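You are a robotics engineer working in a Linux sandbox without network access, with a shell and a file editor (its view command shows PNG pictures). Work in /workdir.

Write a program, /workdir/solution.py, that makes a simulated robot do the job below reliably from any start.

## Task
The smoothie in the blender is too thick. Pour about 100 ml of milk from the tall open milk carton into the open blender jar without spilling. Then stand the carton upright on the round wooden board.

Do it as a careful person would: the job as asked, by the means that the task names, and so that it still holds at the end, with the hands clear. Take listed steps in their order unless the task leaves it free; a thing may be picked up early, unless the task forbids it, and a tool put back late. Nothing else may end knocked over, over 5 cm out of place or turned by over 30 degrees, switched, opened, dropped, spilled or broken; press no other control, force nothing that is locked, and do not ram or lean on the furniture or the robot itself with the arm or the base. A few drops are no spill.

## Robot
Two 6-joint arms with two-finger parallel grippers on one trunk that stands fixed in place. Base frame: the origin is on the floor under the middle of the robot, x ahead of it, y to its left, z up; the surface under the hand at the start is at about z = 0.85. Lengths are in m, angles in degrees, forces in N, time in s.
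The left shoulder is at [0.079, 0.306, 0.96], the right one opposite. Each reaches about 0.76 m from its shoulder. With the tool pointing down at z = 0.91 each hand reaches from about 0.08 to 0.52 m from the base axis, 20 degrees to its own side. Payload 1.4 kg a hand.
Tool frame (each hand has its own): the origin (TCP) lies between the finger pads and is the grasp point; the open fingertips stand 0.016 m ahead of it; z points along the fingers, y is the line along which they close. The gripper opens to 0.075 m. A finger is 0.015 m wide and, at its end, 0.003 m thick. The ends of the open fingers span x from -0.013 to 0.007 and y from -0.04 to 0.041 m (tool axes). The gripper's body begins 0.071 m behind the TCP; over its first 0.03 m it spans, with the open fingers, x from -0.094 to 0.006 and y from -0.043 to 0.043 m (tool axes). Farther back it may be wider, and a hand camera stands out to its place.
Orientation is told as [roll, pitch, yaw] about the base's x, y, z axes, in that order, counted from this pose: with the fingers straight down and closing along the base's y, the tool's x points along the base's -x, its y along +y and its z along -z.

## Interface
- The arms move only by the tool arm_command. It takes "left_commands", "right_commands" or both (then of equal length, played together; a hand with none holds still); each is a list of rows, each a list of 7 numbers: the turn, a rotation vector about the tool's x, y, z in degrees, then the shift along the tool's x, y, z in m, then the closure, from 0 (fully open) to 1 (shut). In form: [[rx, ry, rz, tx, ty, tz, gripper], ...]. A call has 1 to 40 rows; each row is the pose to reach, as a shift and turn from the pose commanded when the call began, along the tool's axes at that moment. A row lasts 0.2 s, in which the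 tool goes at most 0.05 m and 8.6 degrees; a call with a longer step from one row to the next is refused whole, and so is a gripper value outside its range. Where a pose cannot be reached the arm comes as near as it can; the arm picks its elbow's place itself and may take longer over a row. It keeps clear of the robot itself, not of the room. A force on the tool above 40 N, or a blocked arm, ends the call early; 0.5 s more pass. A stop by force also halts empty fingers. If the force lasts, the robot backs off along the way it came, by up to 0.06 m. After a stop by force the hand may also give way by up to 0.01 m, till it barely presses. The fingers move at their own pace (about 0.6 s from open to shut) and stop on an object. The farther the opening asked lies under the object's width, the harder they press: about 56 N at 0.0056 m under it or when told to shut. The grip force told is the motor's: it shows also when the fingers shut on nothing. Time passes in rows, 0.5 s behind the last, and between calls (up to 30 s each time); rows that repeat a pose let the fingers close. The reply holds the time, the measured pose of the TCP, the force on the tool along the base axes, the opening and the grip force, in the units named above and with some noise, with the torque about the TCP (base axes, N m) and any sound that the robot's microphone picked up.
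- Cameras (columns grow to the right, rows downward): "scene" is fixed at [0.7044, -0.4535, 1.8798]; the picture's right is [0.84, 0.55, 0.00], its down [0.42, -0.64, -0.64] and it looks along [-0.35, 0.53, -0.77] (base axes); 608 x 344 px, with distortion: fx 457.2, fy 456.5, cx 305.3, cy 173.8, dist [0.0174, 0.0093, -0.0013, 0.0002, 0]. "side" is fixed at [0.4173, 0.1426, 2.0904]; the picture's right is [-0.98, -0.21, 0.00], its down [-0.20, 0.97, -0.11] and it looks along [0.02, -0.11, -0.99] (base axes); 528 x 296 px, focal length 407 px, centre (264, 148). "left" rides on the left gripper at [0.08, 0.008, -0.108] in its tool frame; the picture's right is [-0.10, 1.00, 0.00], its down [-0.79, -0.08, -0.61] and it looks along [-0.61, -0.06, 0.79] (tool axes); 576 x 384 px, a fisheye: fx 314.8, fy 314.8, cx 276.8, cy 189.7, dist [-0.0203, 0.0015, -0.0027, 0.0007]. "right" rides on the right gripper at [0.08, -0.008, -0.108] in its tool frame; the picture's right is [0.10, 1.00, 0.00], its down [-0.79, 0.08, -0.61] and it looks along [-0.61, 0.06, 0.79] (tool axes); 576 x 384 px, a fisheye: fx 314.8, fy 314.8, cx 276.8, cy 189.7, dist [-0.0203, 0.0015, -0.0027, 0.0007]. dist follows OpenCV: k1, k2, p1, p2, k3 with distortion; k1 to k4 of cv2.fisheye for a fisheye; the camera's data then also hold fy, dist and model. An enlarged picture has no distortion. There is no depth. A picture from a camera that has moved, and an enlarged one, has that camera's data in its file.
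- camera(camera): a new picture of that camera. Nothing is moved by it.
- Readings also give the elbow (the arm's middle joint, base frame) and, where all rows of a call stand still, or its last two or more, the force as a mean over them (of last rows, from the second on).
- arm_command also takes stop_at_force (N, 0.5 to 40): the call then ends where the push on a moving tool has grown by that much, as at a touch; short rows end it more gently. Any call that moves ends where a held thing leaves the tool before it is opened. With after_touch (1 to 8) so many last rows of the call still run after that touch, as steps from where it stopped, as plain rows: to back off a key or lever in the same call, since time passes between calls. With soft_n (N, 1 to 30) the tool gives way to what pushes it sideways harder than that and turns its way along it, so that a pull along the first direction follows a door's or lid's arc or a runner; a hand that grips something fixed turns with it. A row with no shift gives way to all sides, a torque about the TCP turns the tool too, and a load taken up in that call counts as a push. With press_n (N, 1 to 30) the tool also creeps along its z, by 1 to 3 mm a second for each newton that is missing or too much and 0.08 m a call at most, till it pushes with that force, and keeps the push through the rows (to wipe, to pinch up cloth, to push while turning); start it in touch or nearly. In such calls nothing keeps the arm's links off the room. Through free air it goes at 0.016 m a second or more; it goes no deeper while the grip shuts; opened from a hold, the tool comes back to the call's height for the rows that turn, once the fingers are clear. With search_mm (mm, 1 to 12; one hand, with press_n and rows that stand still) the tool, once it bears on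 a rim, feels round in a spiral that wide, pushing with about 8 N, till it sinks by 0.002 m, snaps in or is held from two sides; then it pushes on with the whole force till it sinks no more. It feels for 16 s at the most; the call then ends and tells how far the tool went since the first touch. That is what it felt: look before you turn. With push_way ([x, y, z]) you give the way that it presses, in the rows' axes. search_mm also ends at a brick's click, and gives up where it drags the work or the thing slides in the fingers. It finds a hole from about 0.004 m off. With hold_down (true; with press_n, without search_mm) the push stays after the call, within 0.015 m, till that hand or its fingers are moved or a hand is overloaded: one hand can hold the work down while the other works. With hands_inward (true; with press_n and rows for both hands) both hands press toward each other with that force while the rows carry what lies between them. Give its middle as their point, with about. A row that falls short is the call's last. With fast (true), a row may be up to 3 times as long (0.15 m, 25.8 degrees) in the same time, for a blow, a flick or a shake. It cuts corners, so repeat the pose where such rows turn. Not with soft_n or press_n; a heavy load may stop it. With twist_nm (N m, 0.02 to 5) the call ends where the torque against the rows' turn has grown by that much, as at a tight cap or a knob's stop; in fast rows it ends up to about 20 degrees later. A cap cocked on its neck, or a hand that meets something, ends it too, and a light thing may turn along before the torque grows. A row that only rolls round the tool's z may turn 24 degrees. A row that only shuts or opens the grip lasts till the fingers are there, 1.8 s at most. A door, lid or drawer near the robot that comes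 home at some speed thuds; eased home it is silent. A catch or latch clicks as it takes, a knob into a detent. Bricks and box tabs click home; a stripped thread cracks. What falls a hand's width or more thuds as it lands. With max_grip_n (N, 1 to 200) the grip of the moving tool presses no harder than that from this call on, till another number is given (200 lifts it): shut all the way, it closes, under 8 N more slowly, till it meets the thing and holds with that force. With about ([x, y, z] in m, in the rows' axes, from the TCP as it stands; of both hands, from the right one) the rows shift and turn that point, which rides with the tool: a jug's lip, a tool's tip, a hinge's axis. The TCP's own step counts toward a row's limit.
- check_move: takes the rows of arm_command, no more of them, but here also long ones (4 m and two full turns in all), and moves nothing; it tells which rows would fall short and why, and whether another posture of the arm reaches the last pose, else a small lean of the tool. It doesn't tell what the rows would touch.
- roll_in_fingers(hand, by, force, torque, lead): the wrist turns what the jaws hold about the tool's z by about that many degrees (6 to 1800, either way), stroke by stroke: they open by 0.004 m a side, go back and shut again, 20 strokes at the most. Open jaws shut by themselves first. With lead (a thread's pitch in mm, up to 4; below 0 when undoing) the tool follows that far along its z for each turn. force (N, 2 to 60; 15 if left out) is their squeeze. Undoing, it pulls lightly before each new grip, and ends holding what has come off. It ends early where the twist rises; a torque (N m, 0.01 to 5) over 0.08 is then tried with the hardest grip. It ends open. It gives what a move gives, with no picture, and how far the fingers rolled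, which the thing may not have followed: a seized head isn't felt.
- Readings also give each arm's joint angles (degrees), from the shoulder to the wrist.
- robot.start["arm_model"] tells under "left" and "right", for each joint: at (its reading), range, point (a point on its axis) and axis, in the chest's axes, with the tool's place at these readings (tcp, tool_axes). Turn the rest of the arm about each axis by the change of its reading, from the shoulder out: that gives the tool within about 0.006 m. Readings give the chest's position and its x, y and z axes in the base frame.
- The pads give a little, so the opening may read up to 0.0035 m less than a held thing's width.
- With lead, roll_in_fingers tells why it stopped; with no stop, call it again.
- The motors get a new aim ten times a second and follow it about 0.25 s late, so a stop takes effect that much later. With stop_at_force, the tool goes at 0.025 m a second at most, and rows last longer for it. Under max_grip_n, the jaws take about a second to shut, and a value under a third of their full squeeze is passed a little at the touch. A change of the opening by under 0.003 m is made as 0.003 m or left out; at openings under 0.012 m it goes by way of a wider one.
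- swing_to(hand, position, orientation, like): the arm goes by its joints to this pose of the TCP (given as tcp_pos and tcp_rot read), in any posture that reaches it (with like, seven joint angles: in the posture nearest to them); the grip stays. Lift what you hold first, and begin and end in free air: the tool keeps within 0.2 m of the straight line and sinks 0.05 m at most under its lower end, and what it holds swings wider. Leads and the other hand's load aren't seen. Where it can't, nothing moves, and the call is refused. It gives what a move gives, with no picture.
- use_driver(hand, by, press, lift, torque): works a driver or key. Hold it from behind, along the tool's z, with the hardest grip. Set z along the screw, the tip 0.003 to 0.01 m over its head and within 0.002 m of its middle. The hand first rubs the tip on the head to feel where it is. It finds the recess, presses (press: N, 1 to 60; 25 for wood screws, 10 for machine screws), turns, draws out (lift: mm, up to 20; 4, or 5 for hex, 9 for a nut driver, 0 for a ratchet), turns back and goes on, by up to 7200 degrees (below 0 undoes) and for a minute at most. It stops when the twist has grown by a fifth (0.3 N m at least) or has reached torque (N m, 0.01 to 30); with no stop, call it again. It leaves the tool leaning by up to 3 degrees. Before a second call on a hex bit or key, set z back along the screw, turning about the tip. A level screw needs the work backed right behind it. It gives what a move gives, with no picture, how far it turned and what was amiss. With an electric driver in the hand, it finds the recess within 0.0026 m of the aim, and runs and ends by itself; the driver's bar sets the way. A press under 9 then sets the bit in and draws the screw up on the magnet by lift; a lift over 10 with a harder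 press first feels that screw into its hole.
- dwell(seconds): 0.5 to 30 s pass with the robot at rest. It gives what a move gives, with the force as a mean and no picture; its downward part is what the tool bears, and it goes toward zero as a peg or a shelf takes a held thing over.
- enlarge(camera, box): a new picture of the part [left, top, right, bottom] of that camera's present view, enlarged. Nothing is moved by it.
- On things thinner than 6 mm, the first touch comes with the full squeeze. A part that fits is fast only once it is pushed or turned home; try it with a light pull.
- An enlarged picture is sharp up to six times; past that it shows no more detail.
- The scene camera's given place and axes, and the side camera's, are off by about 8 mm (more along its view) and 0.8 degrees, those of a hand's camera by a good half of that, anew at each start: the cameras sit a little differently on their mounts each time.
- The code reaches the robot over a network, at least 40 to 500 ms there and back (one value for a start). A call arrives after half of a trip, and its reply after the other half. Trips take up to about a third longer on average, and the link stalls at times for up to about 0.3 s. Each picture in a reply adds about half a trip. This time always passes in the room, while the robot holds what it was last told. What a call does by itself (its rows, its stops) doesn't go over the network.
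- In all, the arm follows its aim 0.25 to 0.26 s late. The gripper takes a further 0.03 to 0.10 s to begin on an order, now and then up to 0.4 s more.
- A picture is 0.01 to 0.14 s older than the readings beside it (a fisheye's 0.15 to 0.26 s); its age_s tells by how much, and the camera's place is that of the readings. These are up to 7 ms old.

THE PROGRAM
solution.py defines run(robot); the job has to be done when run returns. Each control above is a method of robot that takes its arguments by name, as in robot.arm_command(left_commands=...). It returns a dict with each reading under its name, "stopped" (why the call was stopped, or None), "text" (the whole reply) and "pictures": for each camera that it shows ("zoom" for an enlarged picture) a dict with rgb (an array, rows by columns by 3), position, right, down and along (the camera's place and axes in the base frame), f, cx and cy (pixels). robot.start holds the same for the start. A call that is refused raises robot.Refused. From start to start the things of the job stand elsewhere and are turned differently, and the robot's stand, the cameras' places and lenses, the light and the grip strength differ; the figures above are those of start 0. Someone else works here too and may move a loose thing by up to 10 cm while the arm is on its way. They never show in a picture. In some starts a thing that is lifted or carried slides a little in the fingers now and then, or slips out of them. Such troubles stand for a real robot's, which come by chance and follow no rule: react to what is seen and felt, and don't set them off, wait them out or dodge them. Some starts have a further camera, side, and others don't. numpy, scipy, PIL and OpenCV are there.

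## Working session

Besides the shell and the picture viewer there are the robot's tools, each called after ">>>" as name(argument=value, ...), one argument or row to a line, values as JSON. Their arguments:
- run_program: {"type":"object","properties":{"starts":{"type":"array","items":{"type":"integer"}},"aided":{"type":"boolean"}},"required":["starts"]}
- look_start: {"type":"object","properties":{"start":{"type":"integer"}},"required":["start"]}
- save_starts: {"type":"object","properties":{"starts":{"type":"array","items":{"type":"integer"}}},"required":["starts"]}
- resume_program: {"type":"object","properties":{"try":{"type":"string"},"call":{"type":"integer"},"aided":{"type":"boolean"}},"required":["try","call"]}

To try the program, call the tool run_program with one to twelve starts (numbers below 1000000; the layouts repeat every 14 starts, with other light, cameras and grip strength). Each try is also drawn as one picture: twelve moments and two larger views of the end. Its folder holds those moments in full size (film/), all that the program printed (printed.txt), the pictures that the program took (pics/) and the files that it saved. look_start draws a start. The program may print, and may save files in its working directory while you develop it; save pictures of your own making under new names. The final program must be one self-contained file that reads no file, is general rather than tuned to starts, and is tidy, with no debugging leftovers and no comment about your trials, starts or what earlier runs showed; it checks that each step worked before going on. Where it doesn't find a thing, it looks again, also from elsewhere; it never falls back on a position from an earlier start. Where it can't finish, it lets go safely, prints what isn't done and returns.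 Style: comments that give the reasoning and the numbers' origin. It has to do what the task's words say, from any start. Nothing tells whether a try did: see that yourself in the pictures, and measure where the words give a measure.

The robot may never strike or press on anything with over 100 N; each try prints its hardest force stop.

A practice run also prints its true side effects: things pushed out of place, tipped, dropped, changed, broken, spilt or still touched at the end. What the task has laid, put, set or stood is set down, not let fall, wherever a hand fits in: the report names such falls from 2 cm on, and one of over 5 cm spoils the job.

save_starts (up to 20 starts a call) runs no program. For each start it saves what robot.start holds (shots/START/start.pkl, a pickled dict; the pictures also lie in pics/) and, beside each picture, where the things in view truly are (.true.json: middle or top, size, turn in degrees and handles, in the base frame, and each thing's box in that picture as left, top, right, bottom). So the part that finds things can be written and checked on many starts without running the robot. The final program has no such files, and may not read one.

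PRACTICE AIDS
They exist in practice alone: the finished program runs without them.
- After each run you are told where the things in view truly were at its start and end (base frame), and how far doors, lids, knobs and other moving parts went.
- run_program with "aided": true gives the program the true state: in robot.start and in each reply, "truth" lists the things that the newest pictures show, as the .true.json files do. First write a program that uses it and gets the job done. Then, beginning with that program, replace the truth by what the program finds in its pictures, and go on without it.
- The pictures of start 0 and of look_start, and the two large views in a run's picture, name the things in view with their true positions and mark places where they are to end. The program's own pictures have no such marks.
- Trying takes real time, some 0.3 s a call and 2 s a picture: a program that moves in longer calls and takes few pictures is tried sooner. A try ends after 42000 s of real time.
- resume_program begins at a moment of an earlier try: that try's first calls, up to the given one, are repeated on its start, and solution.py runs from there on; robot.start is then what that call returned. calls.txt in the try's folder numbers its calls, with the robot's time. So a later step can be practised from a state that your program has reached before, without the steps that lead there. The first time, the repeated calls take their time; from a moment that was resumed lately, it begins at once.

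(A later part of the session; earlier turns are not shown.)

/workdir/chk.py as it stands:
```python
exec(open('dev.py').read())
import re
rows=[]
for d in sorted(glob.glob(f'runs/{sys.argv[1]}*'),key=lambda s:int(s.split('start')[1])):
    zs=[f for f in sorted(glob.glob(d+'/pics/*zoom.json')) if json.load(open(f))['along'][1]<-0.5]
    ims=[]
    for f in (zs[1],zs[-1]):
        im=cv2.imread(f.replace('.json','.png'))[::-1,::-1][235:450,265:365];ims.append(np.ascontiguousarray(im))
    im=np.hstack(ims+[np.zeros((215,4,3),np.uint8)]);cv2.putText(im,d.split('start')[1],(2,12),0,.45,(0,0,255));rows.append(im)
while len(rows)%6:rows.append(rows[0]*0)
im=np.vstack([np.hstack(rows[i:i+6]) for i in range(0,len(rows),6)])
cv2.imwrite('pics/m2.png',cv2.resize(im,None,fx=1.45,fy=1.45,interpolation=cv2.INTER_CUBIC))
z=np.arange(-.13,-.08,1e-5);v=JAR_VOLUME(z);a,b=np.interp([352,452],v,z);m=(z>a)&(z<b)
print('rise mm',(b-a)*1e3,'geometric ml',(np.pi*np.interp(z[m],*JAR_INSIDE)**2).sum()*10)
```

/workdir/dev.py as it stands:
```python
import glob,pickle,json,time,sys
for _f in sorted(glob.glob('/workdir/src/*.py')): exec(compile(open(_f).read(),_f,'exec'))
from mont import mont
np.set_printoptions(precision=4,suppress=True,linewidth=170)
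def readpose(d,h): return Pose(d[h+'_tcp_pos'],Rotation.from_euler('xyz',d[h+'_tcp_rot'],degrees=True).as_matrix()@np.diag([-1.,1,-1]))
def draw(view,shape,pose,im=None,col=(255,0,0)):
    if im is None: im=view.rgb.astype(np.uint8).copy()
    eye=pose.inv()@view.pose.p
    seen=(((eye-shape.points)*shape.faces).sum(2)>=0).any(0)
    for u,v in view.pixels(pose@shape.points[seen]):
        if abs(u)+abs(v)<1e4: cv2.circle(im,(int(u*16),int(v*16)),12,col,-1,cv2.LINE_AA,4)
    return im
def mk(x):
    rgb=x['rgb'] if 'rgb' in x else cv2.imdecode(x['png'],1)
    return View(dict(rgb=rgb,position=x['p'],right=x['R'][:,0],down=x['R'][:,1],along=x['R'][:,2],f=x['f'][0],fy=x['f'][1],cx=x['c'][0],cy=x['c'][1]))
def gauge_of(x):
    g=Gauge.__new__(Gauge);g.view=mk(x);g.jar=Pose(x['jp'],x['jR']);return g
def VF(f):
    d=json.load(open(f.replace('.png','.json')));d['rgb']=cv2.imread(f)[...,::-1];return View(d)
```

>>> run_program(
  starts=[518000,127401,644002,91003,775604,358405,862406,203007,429808,686009,973010,54611],
)

```text
start 518000: the program ran to its end; ended at 301 s after 205 calls; force stops 0; side effects: none; picture: runs/034_start518000/film.png
truly, at the start (base frame, m): milk carton middle [0.37, -0.18, 0.966], turned 84.0 degrees; blender jar middle [0.637, 0.07, 1.068], turned -90.0 degrees; round wooden board middle [0.376, 0.189, 0.865], turned -84.0 degrees; tall glass middle [0.59, 0.48, 0.918], turned -90.0 degrees; plastic milk jug middle [0.611, 0.355, 0.925], turned 120.0 degrees; blender cord middle [0.648, -0.482, 0.863]; top drawer middle [0.508, 0.65, 0.728], slid to 0.0 (shut 0.0, open 0.475); spoon middle [0.62, 0.58, 0.859], turned 4.0 degrees; tall glass middle [0.71, 0.45, 0.918], turned -90.0 degrees; blender speed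 dial middle [0.567, 0.021, 0.89], turned to 0.0 degrees (shut 0.0, open 100.0); tall glass middle [0.78, 0.355, 0.918], turned -90.0 degrees; microwave door middle [0.801, -0.331, 0.984], turned to 0.0 degrees (shut 0.0, open 100.0); kitchen scale tare button middle [0.577, 0.781, 0.869], slid to -0.0 (shut 0.0, open 0.002); blender base middle [0.638, 0.069, 0.919], turned -90.0 degrees
truly, at the end (base frame, m): milk carton middle [0.361, 0.171, 0.996], turned 148.0 degrees; blender jar middle [0.637, 0.07, 1.068], turned -90.0 degrees; round wooden board middle [0.376, 0.189, 0.865], turned -84.0 degrees
truly, parts that move: top drawer slides from 0 (shut) to 475 (open) mm: 0 at the start, 0 to 0 on the way, 0 at the end; blender speed dial turns from 0 (shut) to 100 (open) degrees: 0 at the start, 0 to 0 on the way, 0 at the end; microwave door turns from 0 (shut) to 100 (open) degrees: 0 at the start, 0 to 0 on the way, 0 at the end; kitchen scale tare button slides from 0 (shut) to 2 (open) mm: -0 at the start, -0 to -0 on the way, -0 at the end; microwave power dial turns from 0 (shut) to 180 (open) degrees: 180 at the start, 180 to 180 on the way, 180 at the end; microwave timer dial turns from 0 (shut) to 300 (open) degrees: 0 at the start, 0 to 0 on the way, 0 at the end; pulse button slides from 0 (shut) to 3 (open) mm: -0 at the start, -0 to -0 on the way, -0 at the end; food processor dial turns from 0 (shut) to 60 (open) degrees: 0 at the start, 0 to 0 on the way, 0 at the end
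Trouble: the carton slides in the fingers instead of rising.
Trouble: the carton slides in the fingers instead of rising.
About 103 ml of milk went into the jar.

start 127401: the program ran to its end; ended at 144 s after 115 calls; force stops 0; side effects: none; picture: runs/034_start127401/film.png
truly, at the start (base frame, m): milk carton middle [0.413, -0.188, 0.966], turned 89.0 degrees; blender jar middle [0.637, -0.03, 1.068], turned -90.0 degrees; round wooden board middle [0.373, 0.257, 0.865], turned -83.0 degrees; blender speed dial middle [0.567, -0.079, 0.89], turned to 0.0 degrees (shut 0.0, open 100.0); tall glass middle [0.59, 0.38, 0.918], turned -90.0 degrees; top drawer middle [0.508, 0.55, 0.728], slid to 0.0 (shut 0.0, open 0.475); kitchen scale tare button middle [0.577, 0.681, 0.869], slid to -0.0 (shut 0.0, open 0.002); plastic milk jug middle [0.611, 0.255, 0.925], turned 120.0 degrees; blender base middle [0.638, -0.031, 0.919], turned -90.0 degrees
truly, at the end (base frame, m): milk carton middle [0.375, 0.263, 0.996], turned 148.0 degrees; blender jar middle [0.638, -0.03, 1.068], turned -90.0 degrees; round wooden board middle [0.373, 0.257, 0.865], turned -83.0 degrees; tall glass middle [0.59, 0.38, 0.918], turned -90.0 degrees
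truly, parts that move: blender speed dial turns from 0 (shut) to 100 (open) degrees: 0 at the start, 0 to 0 on the way, 0 at the end; top drawer slides from 0 (shut) to 475 (open) mm: 0 at the start, 0 to 0 on the way, 0 at the end; kitchen scale tare button slides from 0 (shut) to 2 (open) mm: -0 at the start, -0 to -0 on the way, -0 at the end; microwave door turns from 0 (shut) to 100 (open) degrees: 0 at the start, 0 to 0 on the way, 0 at the end; pulse button slides from 0 (shut) to 3 (open) mm: -0 at the start, -0 to -0 on the way, -0 at the end; food processor dial turns from 0 (shut) to 60 (open) degrees: 0 at the start, 0 to 0 on the way, 0 at the end; microwave turntable turns from 0 (shut) to 90 (open) degrees: 0 at the start, 0 to 0 on the way, 0 at the end; microwave power dial turns from 0 (shut) to 180 (open) degrees: 180 at the start, 180 to 180 on the way, 180 at the end
About 95 ml of milk went into the jar.

start 644002: the program ran to its end; ended at 196 s after 162 calls; force stops 0; side effects: none; picture: runs/034_start644002/film.png
truly, at the start (base frame, m): milk carton middle [0.483, -0.265, 0.966], turned 37.0 degrees; blender jar middle [0.637, -0.03, 1.068], turned -90.0 degrees; round wooden board middle [0.41, 0.15, 0.865], turned -90.0 degrees; tall glass middle [0.59, 0.38, 0.918], turned -90.0 degrees; plastic milk jug middle [0.611, 0.255, 0.925], turned 120.0 degrees; blender cord middle [0.648, -0.582, 0.863]; top drawer middle [0.508, 0.55, 0.728], slid to 0.0 (shut 0.0, open 0.475); blender speed dial middle [0.567, -0.079, 0.89], turned to 0.0 degrees (shut 0.0, open 100.0); spoon middle [0.62, 0.48, 0.859], turned 4.0 degrees; tall glass middle [0.71, 0.35, 0.918], turned -90.0 degrees; right cupboard door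 middle [0.309, -0.349, 0.481], turned to 0.0 degrees (shut 0.0, open 108.0); second drawer middle [0.508, 0.55, 0.596], slid to 0.0 (shut 0.0, open 0.475); microwave door middle [0.801, -0.431, 0.984], turned to 0.0 degrees (shut 0.0, open 100.0)
truly, at the end (base frame, m): milk carton middle [0.407, 0.154, 0.996], turned 54.0 degrees; blender jar middle [0.638, -0.03, 1.068], turned -90.0 degrees; round wooden board middle [0.41, 0.15, 0.865], turned -90.0 degrees; tall glass middle [0.59, 0.38, 0.918], turned -90.0 degrees
truly, parts that move: top drawer slides from 0 (shut) to 475 (open) mm: 0 at the start, 0 to 0 on the way, 0 at the end; blender speed dial turns from 0 (shut) to 100 (open) degrees: 0 at the start, 0 to 0 on the way, 0 at the end; right cupboard door turns from 0 (shut) to 108 (open) degrees: 0 at the start, 0 to 0 on the way, 0 at the end; second drawer slides from 0 (shut) to 475 (open) mm: 0 at the start, 0 to 0 on the way, 0 at the end; microwave door turns from 0 (shut) to 100 (open) degrees: 0 at the start, 0 to 0 on the way, 0 at the end; pulse button slides from 0 (shut) to 3 (open) mm: -0 at the start, -0 to -0 on the way, -0 at the end; food processor dial turns from 0 (shut) to 60 (open) degrees: 0 at the start, 0 to 0 on the way, 0 at the end; microwave turntable turns from 0 (shut) to 90 (open) degrees: 0 at the start, 0 to 0 on the way, 0 at the end
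Trouble: the carton slides in the fingers instead of rising.
About 101 ml of milk went into the jar.

start 91003: the program ran to its end; ended at 143 s after 126 calls; force stops 0; side effects: none; picture: runs/034_start91003/film.png
truly, at the start (base frame, m): milk carton middle [0.481, -0.245, 0.966], turned -123.0 degrees; blender jar middle [0.637, -0.03, 1.068], turned -90.0 degrees; round wooden board middle [0.377, 0.151, 0.865], turned 91.0 degrees; tall glass middle [0.59, 0.38, 0.918], turned -90.0 degrees; spoon middle [0.62, 0.48, 0.859], turned 4.0 degrees; plastic milk jug middle [0.611, 0.255, 0.925], turned 120.0 degrees; tall glass middle [0.71, 0.35, 0.918], turned -90.0 degrees; kitchen scale tare button middle [0.577, 0.681, 0.869], slid to -0.0 (shut 0.0, open 0.002); blender speed dial middle [0.567, -0.079, 0.89], turned to 0.0 degrees (shut 0.0, open 100.0); second drawer middle [0.508, 0.55, 0.596], slid to 0.0 (shut 0.0, open 0.475); right cupboard door middle [0.309, -0.349, 0.481], turned to 0.0 degrees (shut 0.0, open 108.0); frozen banana chunk middle [0.785, 0.534, 0.865], turned -15.0 degrees; blender base middle [0.638, -0.031, 0.919], turned -90.0 degrees; tall glass middle [0.78, 0.255, 0.918], turned -90.0 degrees; frozen banana chunk middle [0.804, 0.499, 0.868], turned -140.0 degrees; kitchen scale middle [0.66, 0.74, 0.859], turned -87.0 degrees
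truly, at the end (base frame, m): milk carton middle [0.374, 0.125, 0.996], turned -39.0 degrees; blender jar middle [0.637, -0.03, 1.068], turned -90.0 degrees; round wooden board middle [0.377, 0.151, 0.865], turned 90.0 degrees; tall glass middle [0.59, 0.38, 0.918], turned -90.0 degrees
truly, parts that move: kitchen scale tare button slides from 0 (shut) to 2 (open) mm: -0 at the start, -0 to -0 on the way, -0 at the end; blender speed dial turns from 0 (shut) to 100 (open) degrees: 0 at the start, 0 to 0 on the way, 0 at the end; second drawer slides from 0 (shut) to 475 (open) mm: 0 at the start, 0 to 0 on the way, 0 at the end; right cupboard door turns from 0 (shut) to 108 (open) degrees: 0 at the start, 0 to 0 on the way, 0 at the end; microwave door turns from 0 (shut) to 100 (open) degrees: 0 at the start, 0 to 0 on the way, 0 at the end; pulse button slides from 0 (shut) to 3 (open) mm: -0 at the start, -0 to -0 on the way, -0 at the end; food processor dial turns from 0 (shut) to 60 (open) degrees: 0 at the start, 0 to 0 on the way, 0 at the end
About 99 ml of milk went into the jar.

start 775604: the program ran to its end; ended at 149 s after 98 calls; force stops 0; side effects: none; picture: runs/034_start775604/film.png
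truly, at the start (base frame, m): milk carton middle [0.369, -0.202, 0.966], turned 4.0 degrees; blender jar middle [0.637, 0.02, 1.068], turned -90.0 degrees; round wooden board middle [0.41, 0.2, 0.865], turned -90.0 degrees; tall glass middle [0.59, 0.43, 0.918], turned -90.0 degrees; plastic milk jug middle [0.611, 0.305, 0.925], turned 120.0 degrees; top drawer middle [0.508, 0.6, 0.728], slid to 0.0 (shut 0.0, open 0.475); spoon middle [0.62, 0.53, 0.859], turned 4.0 degrees; blender speed dial middle [0.567, -0.029, 0.89], turned to 0.0 degrees (shut 0.0, open 100.0); tall glass middle [0.71, 0.4, 0.918], turned -90.0 degrees; blender cord middle [0.648, -0.532, 0.863]; kitchen scale tare button middle [0.577, 0.731, 0.869], slid to -0.0 (shut 0.0, open 0.002); blender base middle [0.638, 0.019, 0.919], turned -90.0 degrees; tall glass middle [0.78, 0.305, 0.918], turned -90.0 degrees; microwave door middle [0.801, -0.381, 0.984], turned to 0.0 degrees (shut 0.0, open 100.0); frozen banana chunk middle [0.804, 0.549, 0.868], turned -140.0 degrees
truly, at the end (base frame, m): milk carton middle [0.419, 0.2, 0.996], turned 55.0 degrees; blender jar middle [0.637, 0.02, 1.068], turned -90.0 degrees; round wooden board middle [0.41, 0.2, 0.865], turned -90.0 degrees; tall glass middle [0.59, 0.43, 0.918], turned -90.0 degrees
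truly, parts that move: top drawer slides from 0 (shut) to 475 (open) mm: 0 at the start, 0 to 0 on the way, 0 at the end; blender speed dial turns from 0 (shut) to 100 (open) degrees: 0 at the start, 0 to 0 on the way, 0 at the end; kitchen scale tare button slides from 0 (shut) to 2 (open) mm: -0 at the start, -0 to -0 on the way, -0 at the end; microwave door turns from 0 (shut) to 100 (open) degrees: 0 at the start, 0 to 0 on the way, 0 at the end; pulse button slides from 0 (shut) to 3 (open) mm: -0 at the start, -0 to -0 on the way, -0 at the end; food processor dial turns from 0 (shut) to 60 (open) degrees: 0 at the start, 0 to 0 on the way, 0 at the end; food processor drive coupling turns from 0 (shut) to 360 (open) degrees: -0 at the start, -0 to -0 on the way, -0 at the end; microwave turntable turns from 0 (shut) to 90 (open) degrees: 0 at the start, 0 to 0 on the way, 0 at the end
About 101 ml of milk went into the jar.

start 358405: the program ran to its end; ended at 144 s after 120 calls; force stops 0; side effects: none; picture: runs/034_start358405/film.png
truly, at the start (base frame, m): milk carton middle [0.481, -0.135, 0.966], turned -130.0 degrees; blender jar middle [0.637, -0.03, 1.068], turned -90.0 degrees; round wooden board middle [0.41, 0.15, 0.865], turned -90.0 degrees; blender speed dial middle [0.567, -0.079, 0.89], turned to 0.0 degrees (shut 0.0, open 100.0); tall glass middle [0.59, 0.38, 0.918], turned -90.0 degrees; plastic milk jug middle [0.611, 0.255, 0.925], turned 120.0 degrees; top drawer middle [0.508, 0.55, 0.728], slid to 0.0 (shut 0.0, open 0.475); blender base middle [0.638, -0.031, 0.919], turned -90.0 degrees; blender cord middle [0.648, -0.582, 0.863]; spoon middle [0.62, 0.48, 0.859], turned 4.0 degrees; tall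 glass middle [0.71, 0.35, 0.918], turned -90.0 degrees; right cupboard door middle [0.309, -0.349, 0.481], turned to 0.0 degrees (shut 0.0, open 108.0); second drawer middle [0.508, 0.55, 0.596], slid to 0.0 (shut 0.0, open 0.475); microwave door middle [0.801, -0.431, 0.984], turned to 0.0 degrees (shut 0.0, open 100.0)
truly, at the end (base frame, m): milk carton middle [0.441, 0.14, 0.996], turned -129.0 degrees; blender jar middle [0.638, -0.03, 1.068], turned -90.0 degrees; round wooden board middle [0.41, 0.15, 0.865], turned -90.0 degrees; tall glass middle [0.59, 0.38, 0.918], turned -90.0 degrees
truly, parts that move: blender speed dial turns from 0 (shut) to 100 (open) degrees: 0 at the start, 0 to 0 on the way, 0 at the end; top drawer slides from 0 (shut) to 475 (open) mm: 0 at the start, 0 to 0 on the way, 0 at the end; right cupboard door turns from 0 (shut) to 108 (open) degrees: 0 at the start, 0 to 0 on the way, 0 at the end; second drawer slides from 0 (shut) to 475 (open) mm: 0 at the start, 0 to 0 on the way, 0 at the end; microwave door turns from 0 (shut) to 100 (open) degrees: 0 at the start, 0 to 0 on the way, 0 at the end; pulse button slides from 0 (shut) to 3 (open) mm: -0 at the start, -0 to -0 on the way, -0 at the end; food processor dial turns from 0 (shut) to 60 (open) degrees: 0 at the start, 0 to 0 on the way, 0 at the end; microwave turntable turns from 0 (shut) to 90 (open) degrees: 0 at the start, 0 to 0 on the way, 0 at the end
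About 103 ml of milk went into the jar.

start 862406: the program ran to its end; ended at 140 s after 121 calls; force stops 0; side effects: none; picture: runs/034_start862406/film.png
truly, at the start (base frame, m): milk carton middle [0.505, -0.264, 0.966], turned -113.0 degrees; blender jar middle [0.637, 0.02, 1.068], turned -90.0 degrees; round wooden board middle [0.41, 0.2, 0.865], turned -90.0 degrees; tall glass middle [0.59, 0.43, 0.918], turned -90.0 degrees; plastic milk jug middle [0.611, 0.305, 0.925], turned 120.0 degrees; top drawer middle [0.508, 0.6, 0.728], slid to 0.0 (shut 0.0, open 0.475); spoon middle [0.62, 0.53, 0.859], turned 4.0 degrees; tall glass middle [0.71, 0.4, 0.918], turned -90.0 degrees; second drawer middle [0.508, 0.6, 0.596], slid to 0.0 (shut 0.0, open 0.475); blender speed dial middle [0.567, -0.029, 0.89], turned to 0.0 degrees (shut 0.0, open 100.0); kitchen scale tare button middle [0.577, 0.731, 0.869], slid to -0.0 (shut 0.0, open 0.002); right cupboard door middle [0.309, -0.299, 0.481], turned to 0.0 degrees (shut 0.0, open 108.0); tall glass middle [0.78, 0.305, 0.918], turned -90.0 degrees; blender cord middle [0.648, -0.532, 0.863]; frozen banana chunk middle [0.785, 0.584, 0.865], turned -15.0 degrees; frozen banana chunk middle [0.804, 0.549, 0.868], turned -140.0 degrees
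truly, at the end (base frame, m): milk carton middle [0.392, 0.212, 0.996], turned -35.0 degrees; blender jar middle [0.638, 0.02, 1.068], turned -90.0 degrees; round wooden board middle [0.41, 0.2, 0.865], turned -90.0 degrees; tall glass middle [0.59, 0.43, 0.918], turned -90.0 degrees
truly, parts that move: top drawer slides from 0 (shut) to 475 (open) mm: 0 at the start, 0 to 0 on the way, 0 at the end; second drawer slides from 0 (shut) to 475 (open) mm: 0 at the start, 0 to 0 on the way, 0 at the end; blender speed dial turns from 0 (shut) to 100 (open) degrees: 0 at the start, 0 to 0 on the way, 0 at the end; kitchen scale tare button slides from 0 (shut) to 2 (open) mm: -0 at the start, -0 to -0 on the way, -0 at the end; right cupboard door turns from 0 (shut) to 108 (open) degrees: 0 at the start, 0 to 0 on the way, 0 at the end; microwave door turns from 0 (shut) to 100 (open) degrees: 0 at the start, 0 to 0 on the way, 0 at the end; microwave timer dial turns from 0 (shut) to 300 (open) degrees: 0 at the start, 0 to 0 on the way, 0 at the end; microwave power dial turns from 0 (shut) to 180 (open) degrees: 180 at the start, 180 to 180 on the way, 180 at the end
About 93 ml of milk went into the jar.

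start 203007: the program ran to its end; ended at 164 s after 122 calls; force stops 0; side effects: none; picture: runs/034_start203007/film.png
truly, at the start (base frame, m): milk carton middle [0.396, -0.162, 0.966], turned 85.0 degrees; blender jar middle [0.637, 0.07, 1.068], turned -90.0 degrees; round wooden board middle [0.41, 0.25, 0.865], turned -90.0 degrees; blender cord middle [0.648, -0.482, 0.863]; tall glass middle [0.59, 0.48, 0.918], turned -90.0 degrees; plastic milk jug middle [0.611, 0.355, 0.925], turned 120.0 degrees; blender speed dial middle [0.567, 0.021, 0.89], turned to 0.0 degrees (shut 0.0, open 100.0); top drawer middle [0.508, 0.65, 0.728], slid to 0.0 (shut 0.0, open 0.475); spoon middle [0.62, 0.58, 0.859], turned 4.0 degrees; microwave door middle [0.801, -0.331, 0.984], turned to 0.0 degrees (shut 0.0, open 100.0); right cupboard door middle [0.309, -0.249, 0.481], turned to 0.0 degrees (shut 0.0, open 108.0); tall glass middle [0.71, 0.45, 0.918], turned -90.0 degrees; blender base middle [0.638, 0.069, 0.919], turned -90.0 degrees
truly, at the end (base frame, m): milk carton middle [0.41, 0.221, 0.996], turned 147.0 degrees; blender jar middle [0.638, 0.07, 1.068], turned -90.0 degrees; round wooden board middle [0.41, 0.25, 0.865], turned -90.0 degrees
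truly, parts that move: blender speed dial turns from 0 (shut) to 100 (open) degrees: 0 at the start, 0 to 0 on the way, 0 at the end; top drawer slides from 0 (shut) to 475 (open) mm: 0 at the start, 0 to 0 on the way, 0 at the end; microwave door turns from 0 (shut) to 100 (open) degrees: 0 at the start, 0 to 0 on the way, 0 at the end; right cupboard door turns from 0 (shut) to 108 (open) degrees: 0 at the start, 0 to 0 on the way, 0 at the end; microwave power dial turns from 0 (shut) to 180 (open) degrees: 180 at the start, 180 to 180 on the way, 180 at the end; microwave timer dial turns from 0 (shut) to 300 (open) degrees: 0 at the start, 0 to 0 on the way, 0 at the end; pulse button slides from 0 (shut) to 3 (open) mm: -0 at the start, -0 to -0 on the way, -0 at the end; food processor dial turns from 0 (shut) to 60 (open) degrees: 0 at the start, 0 to 0 on the way, 0 at the end
About 95 ml of milk went into the jar.

start 429808: the program ran to its end; ended at 148 s after 125 calls; force stops 0; side effects: none; picture: runs/034_start429808/film.png
truly, at the start (base frame, m): milk carton middle [0.424, -0.218, 0.966], turned -112.0 degrees; blender jar middle [0.687, -0.08, 1.068], turned -90.0 degrees; round wooden board middle [0.432, 0.184, 0.865], turned 178.0 degrees; blender speed dial middle [0.617, -0.129, 0.89], turned to 0.0 degrees (shut 0.0, open 100.0); blender base middle [0.688, -0.081, 0.919], turned -90.0 degrees; tall glass middle [0.64, 0.33, 0.918], turned -90.0 degrees; top drawer middle [0.558, 0.5, 0.728], slid to 0.0 (shut 0.0, open 0.475); plastic milk jug middle [0.661, 0.205, 0.925], turned 120.0 degrees; blender cord middle [0.698, -0.632, 0.863]; microwave door middle [0.851, -0.481, 0.984], turned to 0.0 degrees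 (shut 0.0, open 100.0); lid middle [0.87, -0.12, 0.855], turned -90.0 degrees; spoon middle [0.67, 0.43, 0.859], turned 4.0 degrees; second drawer middle [0.558, 0.5, 0.596], slid to 0.0 (shut 0.0, open 0.475); right cupboard door middle [0.359, -0.399, 0.481], turned to 0.0 degrees (shut 0.0, open 108.0)
truly, at the end (base frame, m): milk carton middle [0.451, 0.188, 0.996], turned -39.0 degrees; blender jar middle [0.687, -0.08, 1.068], turned -90.0 degrees; round wooden board middle [0.432, 0.184, 0.865], turned 178.0 degrees
truly, parts that move: blender speed dial turns from 0 (shut) to 100 (open) degrees: 0 at the start, 0 to 0 on the way, 0 at the end; top drawer slides from 0 (shut) to 475 (open) mm: 0 at the start, 0 to 0 on the way, 0 at the end; microwave door turns from 0 (shut) to 100 (open) degrees: 0 at the start, 0 to 0 on the way, 0 at the end; second drawer slides from 0 (shut) to 475 (open) mm: 0 at the start, 0 to 0 on the way, 0 at the end; right cupboard door turns from 0 (shut) to 108 (open) degrees: 0 at the start, 0 to 0 on the way, 0 at the end; pulse button slides from 0 (shut) to 3 (open) mm: -0 at the start, -0 to -0 on the way, -0 at the end; food processor dial turns from 0 (shut) to 60 (open) degrees: 0 at the start, 0 to 0 on the way, 0 at the end
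About 97 ml of milk went into the jar.

start 686009: the program ran to its end; ended at 235 s after 159 calls; force stops 0; side effects: none; picture: runs/034_start686009/film.png
truly, at the start (base frame, m): milk carton middle [0.455, -0.159, 0.966], turned 57.0 degrees; blender jar middle [0.687, -0.08, 1.068], turned -90.0 degrees; round wooden board middle [0.421, 0.049, 0.865], turned 176.0 degrees; tall glass middle [0.64, 0.33, 0.918], turned -90.0 degrees; blender speed dial middle [0.617, -0.129, 0.89], turned to 0.0 degrees (shut 0.0, open 100.0); plastic milk jug middle [0.661, 0.205, 0.925], turned 120.0 degrees; top drawer middle [0.558, 0.5, 0.728], slid to 0.0 (shut 0.0, open 0.475); spoon middle [0.67, 0.43, 0.859], turned 4.0 degrees; blender base middle [0.688, -0.081, 0.919], turned -90.0 degrees; tall glass middle [0.76, 0.3, 0.918], turned -90.0 degrees; second drawer middle [0.558, 0.5, 0.596], slid to 0.0 (shut 0.0, open 0.475); kitchen scale tare button middle [0.627, 0.631, 0.869], slid to -0.0 (shut 0.0, open 0.002); right cupboard door middle [0.359, -0.399, 0.481], turned to 0.0 degrees (shut 0.0, open 108.0); tall glass middle [0.83, 0.205, 0.918], turned -90.0 degrees; blender cord middle [0.698, -0.632, 0.863]
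truly, at the end (base frame, m): milk carton middle [0.423, 0.064, 0.996], turned 45.0 degrees; blender jar middle [0.688, -0.08, 1.068], turned -90.0 degrees; round wooden board middle [0.421, 0.049, 0.865], turned 176.0 degrees
truly, parts that move: blender speed dial turns from 0 (shut) to 100 (open) degrees: 0 at the start, 0 to 0 on the way, 0 at the end; top drawer slides from 0 (shut) to 475 (open) mm: 0 at the start, 0 to 0 on the way, 0 at the end; second drawer slides from 0 (shut) to 475 (open) mm: 0 at the start, 0 to 0 on the way, 0 at the end; kitchen scale tare button slides from 0 (shut) to 2 (open) mm: -0 at the start, -0 to -0 on the way, -0 at the end; right cupboard door turns from 0 (shut) to 108 (open) degrees: 0 at the start, 0 to 0 on the way, 0 at the end; microwave door turns from 0 (shut) to 100 (open) degrees: 0 at the start, 0 to 0 on the way, 0 at the end; pulse button slides from 0 (shut) to 3 (open) mm: -0 at the start, -0 to -0 on the way, -0 at the end; food processor dial turns from 0 (shut) to 60 (open) degrees: 0 at the start, 0 to 0 on the way, 0 at the end
Trouble: the carton slides in the fingers instead of rising.
About 97 ml of milk went into the jar.

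start 973010: the program ran to its end; ended at 172 s after 115 calls; force stops 0; side effects: none; picture: runs/034_start973010/film.png
truly, at the start (base frame, m): milk carton middle [0.496, -0.085, 0.966], turned 83.0 degrees; blender jar middle [0.637, -0.03, 1.068], turned -90.0 degrees; round wooden board middle [0.382, 0.195, 0.865], turned 92.0 degrees; tall glass middle [0.59, 0.38, 0.918], turned -90.0 degrees; top drawer middle [0.508, 0.55, 0.728], slid to 0.0 (shut 0.0, open 0.475); blender speed dial middle [0.567, -0.079, 0.89], turned to 0.0 degrees (shut 0.0, open 100.0); spoon middle [0.62, 0.48, 0.859], turned 4.0 degrees; plastic milk jug middle [0.611, 0.255, 0.925], turned 120.0 degrees; tall glass middle [0.71, 0.35, 0.918], turned -90.0 degrees; kitchen scale tare button middle [0.577, 0.681, 0.869], slid to -0.0 (shut 0.0, open 0.002); second drawer middle [0.508, 0.55, 0.596], slid to 0.0 (shut 0.0, open 0.475); blender base middle [0.638, -0.031, 0.919], turned -90.0 degrees; blender cord middle [0.648, -0.582, 0.863]; right cupboard door middle [0.309, -0.349, 0.481], turned to 0.0 degrees (shut 0.0, open 108.0); frozen banana chunk middle [0.785, 0.534, 0.865], turned -15.0 degrees; tall glass middle [0.78, 0.255, 0.918], turned -90.0 degrees
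truly, at the end (base frame, m): milk carton middle [0.411, 0.189, 0.996], turned 145.0 degrees; blender jar middle [0.638, -0.03, 1.068], turned -90.0 degrees; round wooden board middle [0.382, 0.195, 0.865], turned 92.0 degrees; tall glass middle [0.59, 0.38, 0.918], turned -90.0 degrees
truly, parts that move: top drawer slides from 0 (shut) to 475 (open) mm: 0 at the start, 0 to 0 on the way, 0 at the end; blender speed dial turns from 0 (shut) to 100 (open) degrees: 0 at the start, 0 to 0 on the way, 0 at the end; kitchen scale tare button slides from 0 (shut) to 2 (open) mm: -0 at the start, -0 to -0 on the way, -0 at the end; second drawer slides from 0 (shut) to 475 (open) mm: 0 at the start, 0 to 0 on the way, 0 at the end; right cupboard door turns from 0 (shut) to 108 (open) degrees: 0 at the start, 0 to 0 on the way, 0 at the end; microwave door turns from 0 (shut) to 100 (open) degrees: 0 at the start, 0 to 0 on the way, 0 at the end; food processor dial turns from 0 (shut) to 60 (open) degrees: 0 at the start, 0 to 0 on the way, 0 at the end; pulse button slides from 0 (shut) to 3 (open) mm: -0 at the start, -0 to -0 on the way, -0 at the end
About 105 ml of milk went into the jar.

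start 54611: the program ran to its end; ended at 167 s after 99 calls; force stops 0; side effects: none; picture: runs/034_start54611/film.png
truly, at the start (base frame, m): milk carton middle [0.423, -0.085, 0.966], turned -175.0 degrees; blender jar middle [0.637, -0.03, 1.068], turned -90.0 degrees; round wooden board middle [0.37, 0.132, 0.865], turned -180.0 degrees; tall glass middle [0.59, 0.38, 0.918], turned -90.0 degrees; plastic milk jug middle [0.611, 0.255, 0.925], turned 120.0 degrees; blender speed dial middle [0.567, -0.079, 0.89], turned to 0.0 degrees (shut 0.0, open 100.0); spoon middle [0.62, 0.48, 0.859], turned 4.0 degrees; tall glass middle [0.71, 0.35, 0.918], turned -90.0 degrees; top drawer middle [0.508, 0.55, 0.728], slid to 0.0 (shut 0.0, open 0.475); blender base middle [0.638, -0.031, 0.919], turned -90.0 degrees; blender cord middle [0.648, -0.582, 0.863]; tall glass middle [0.78, 0.255, 0.918], turned -90.0 degrees; second drawer middle [0.508, 0.55, 0.596], slid to 0.0 (shut 0.0, open 0.475); right cupboard door middle [0.309, -0.349, 0.481], turned to 0.0 degrees (shut 0.0, open 108.0); kitchen scale tare button middle [0.577, 0.681, 0.869], slid to -0.0 (shut 0.0, open 0.002); microwave door middle [0.801, -0.431, 0.984], turned to 0.0 degrees (shut 0.0, open 100.0)
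truly, at the end (base frame, m): milk carton middle [0.387, 0.13, 0.996], turned -126.0 degrees; blender jar middle [0.638, -0.03, 1.068], turned -90.0 degrees; round wooden board middle [0.37, 0.132, 0.865], turned -180.0 degrees; tall glass middle [0.59, 0.38, 0.918], turned -90.0 degrees
truly, parts that move: blender speed dial turns from 0 (shut) to 100 (open) degrees: 0 at the start, 0 to 0 on the way, 0 at the end; top drawer slides from 0 (shut) to 475 (open) mm: 0 at the start, 0 to 0 on the way, 0 at the end; second drawer slides from 0 (shut) to 475 (open) mm: 0 at the start, 0 to 0 on the way, 0 at the end; right cupboard door turns from 0 (shut) to 108 (open) degrees: 0 at the start, 0 to 0 on the way, 0 at the end; kitchen scale tare button slides from 0 (shut) to 2 (open) mm: -0 at the start, -0 to -0 on the way, -0 at the end; microwave door turns from 0 (shut) to 100 (open) degrees: 0 at the start, 0 to 0 on the way, 0 at the end; pulse button slides from 0 (shut) to 3 (open) mm: -0 at the start, -0 to -0 on the way, -0 at the end; food processor dial turns from 0 (shut) to 60 (open) degrees: 0 at the start, 0 to 0 on the way, 0 at the end
About 99 ml of milk went into the jar.
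```

```bash
cd /workdir && export OMP_NUM_THREADS=1; cmp solution.py final_v2.py && echo same; wc -l solution.py; python3 chk.py 034; ls -la pics/m2.png
```

```text
same
1214 solution.py
rise mm 13.088377179816938 geometric ml 98.19213629034917
-rw-r--r-- 1 agent agent 1761778 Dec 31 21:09 pics/m2.png
```

```bash
cd /workdir && cat chk.py; grep -n -i -E "truth|open\(|imwrite|\.save|pickle|debug|trial|start 0|run 0|earlier run" solution.py; ls
```

```text
exec(open('dev.py').read())
import re
rows=[]
for d in sorted(glob.glob(f'runs/{sys.argv[1]}*'),key=lambda s:int(s.split('start')[1])):
    zs=[f for f in sorted(glob.glob(d+'/pics/*zoom.json')) if json.load(open(f))['along'][1]<-0.5]
    ims=[]
    for f in (zs[1],zs[-1]):
        im=cv2.imread(f.replace('.json','.png'))[::-1,::-1][235:450,265:365];ims.append(np.ascontiguousarray(im))
    im=np.hstack(ims+[np.zeros((215,4,3),np.uint8)]);cv2.putText(im,d.split('start')[1],(2,12),0,.45,(0,0,255));rows.append(im)
while len(rows)%6:rows.append(rows[0]*0)
im=np.vstack([np.hstack(rows[i:i+6]) for i in range(0,len(rows),6)])
cv2.imwrite('pics/m2.png',cv2.resize(im,None,fx=1.45,fy=1.45,interpolation=cv2.INTER_CUBIC))
z=np.arange(-.13,-.08,1e-5);v=JAR_VOLUME(z);a,b=np.interp([352,452],v,z);m=(z>a)&(z<b)
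print('rise mm',(b-a)*1e3,'geometric ml',(np.pi*np.interp(z[m],*JAR_INSIDE)**2).sum()*10)
271:            trial = crowd + 0.6 * (crowd[rng.permutation(n)] - crowd[rng.permutation(n)])
272:            trial += rng.uniform(0, 0.8, (n, 1)) * (leaders - crowd)
273:            new = merit(trial, blur)
275:            crowd[better], score[better] = trial[better], new[better]
arm0.py
cam.py
chk.py
clr.py
dbg.py
dev.py
dry.py
e1.py
ed.py
exp1.py
exp2.py
f1.py
f2.py
f3.pkl
f3.py
f4.py
final_v1.py
final_v2.py
gm.py
gs.py
hull.py
jt.py
kin.py
kin0.py
lg.sh
lk.py
look.py
mode.py
mont.py
ov.sh
pics
pm.py
po.sh
runs
shots
slip.py
solution.py
sp.py
src
src_bak1
src_bak2
start0
stat1.pkl
stat1.py
stat2.py
summ.py
t1.py
t10.py
t11.py
t12.py
t13.py
t14.py
t15.py
t16.py
t17.py
t18.py
t2.py
t3.py
t4.py
t5.py
t6.py
t7.py
t8.py
t9.py
way.py
way2.py
wrong.py
```

View /workdir/pics/m2.png

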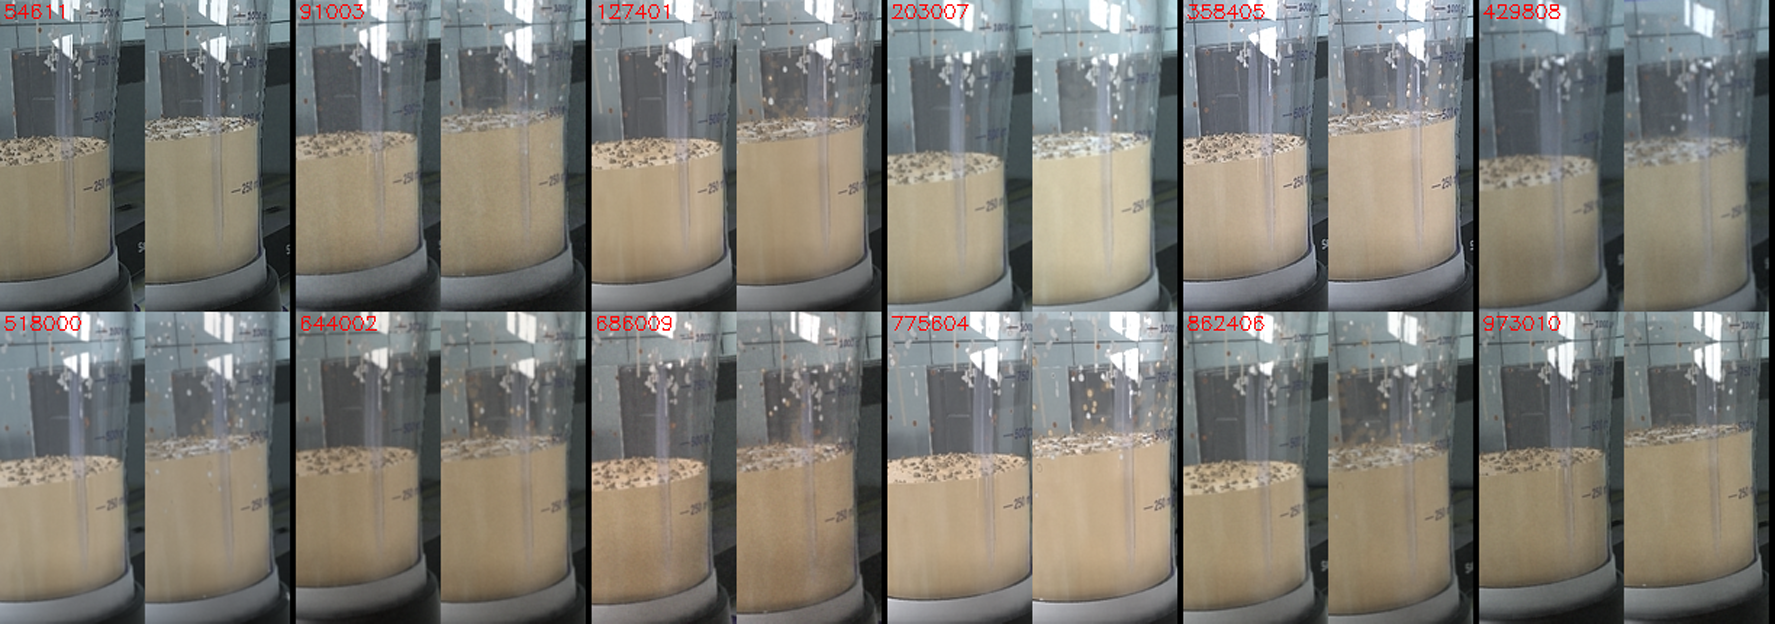

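```bash
cd /workdir && cmp solution.py final_v2.py && echo same; for d in $(ls -d runs/034* ); do echo "== $d"; cat $d/printed.txt; done
```

```text
same
== runs/034_start127401
About 95 ml of milk went into the jar.
== runs/034_start203007
About 95 ml of milk went into the jar.
== runs/034_start358405
About 103 ml of milk went into the jar.
== runs/034_start429808
About 97 ml of milk went into the jar.
== runs/034_start518000
Trouble: the carton slides in the fingers instead of rising.
Trouble: the carton slides in the fingers instead of rising.
About 103 ml of milk went into the jar.
== runs/034_start54611
About 99 ml of milk went into the jar.
== runs/034_start644002
Trouble: the carton slides in the fingers instead of rising.
About 101 ml of milk went into the jar.
== runs/034_start686009
Trouble: the carton slides in the fingers instead of rising.
About 97 ml of milk went into the jar.
== runs/034_start775604
About 101 ml of milk went into the jar.
== runs/034_start862406
About 93 ml of milk went into the jar.
== runs/034_start91003
About 99 ml of milk went into the jar.
== runs/034_start973010
About 105 ml of milk went into the jar.
```

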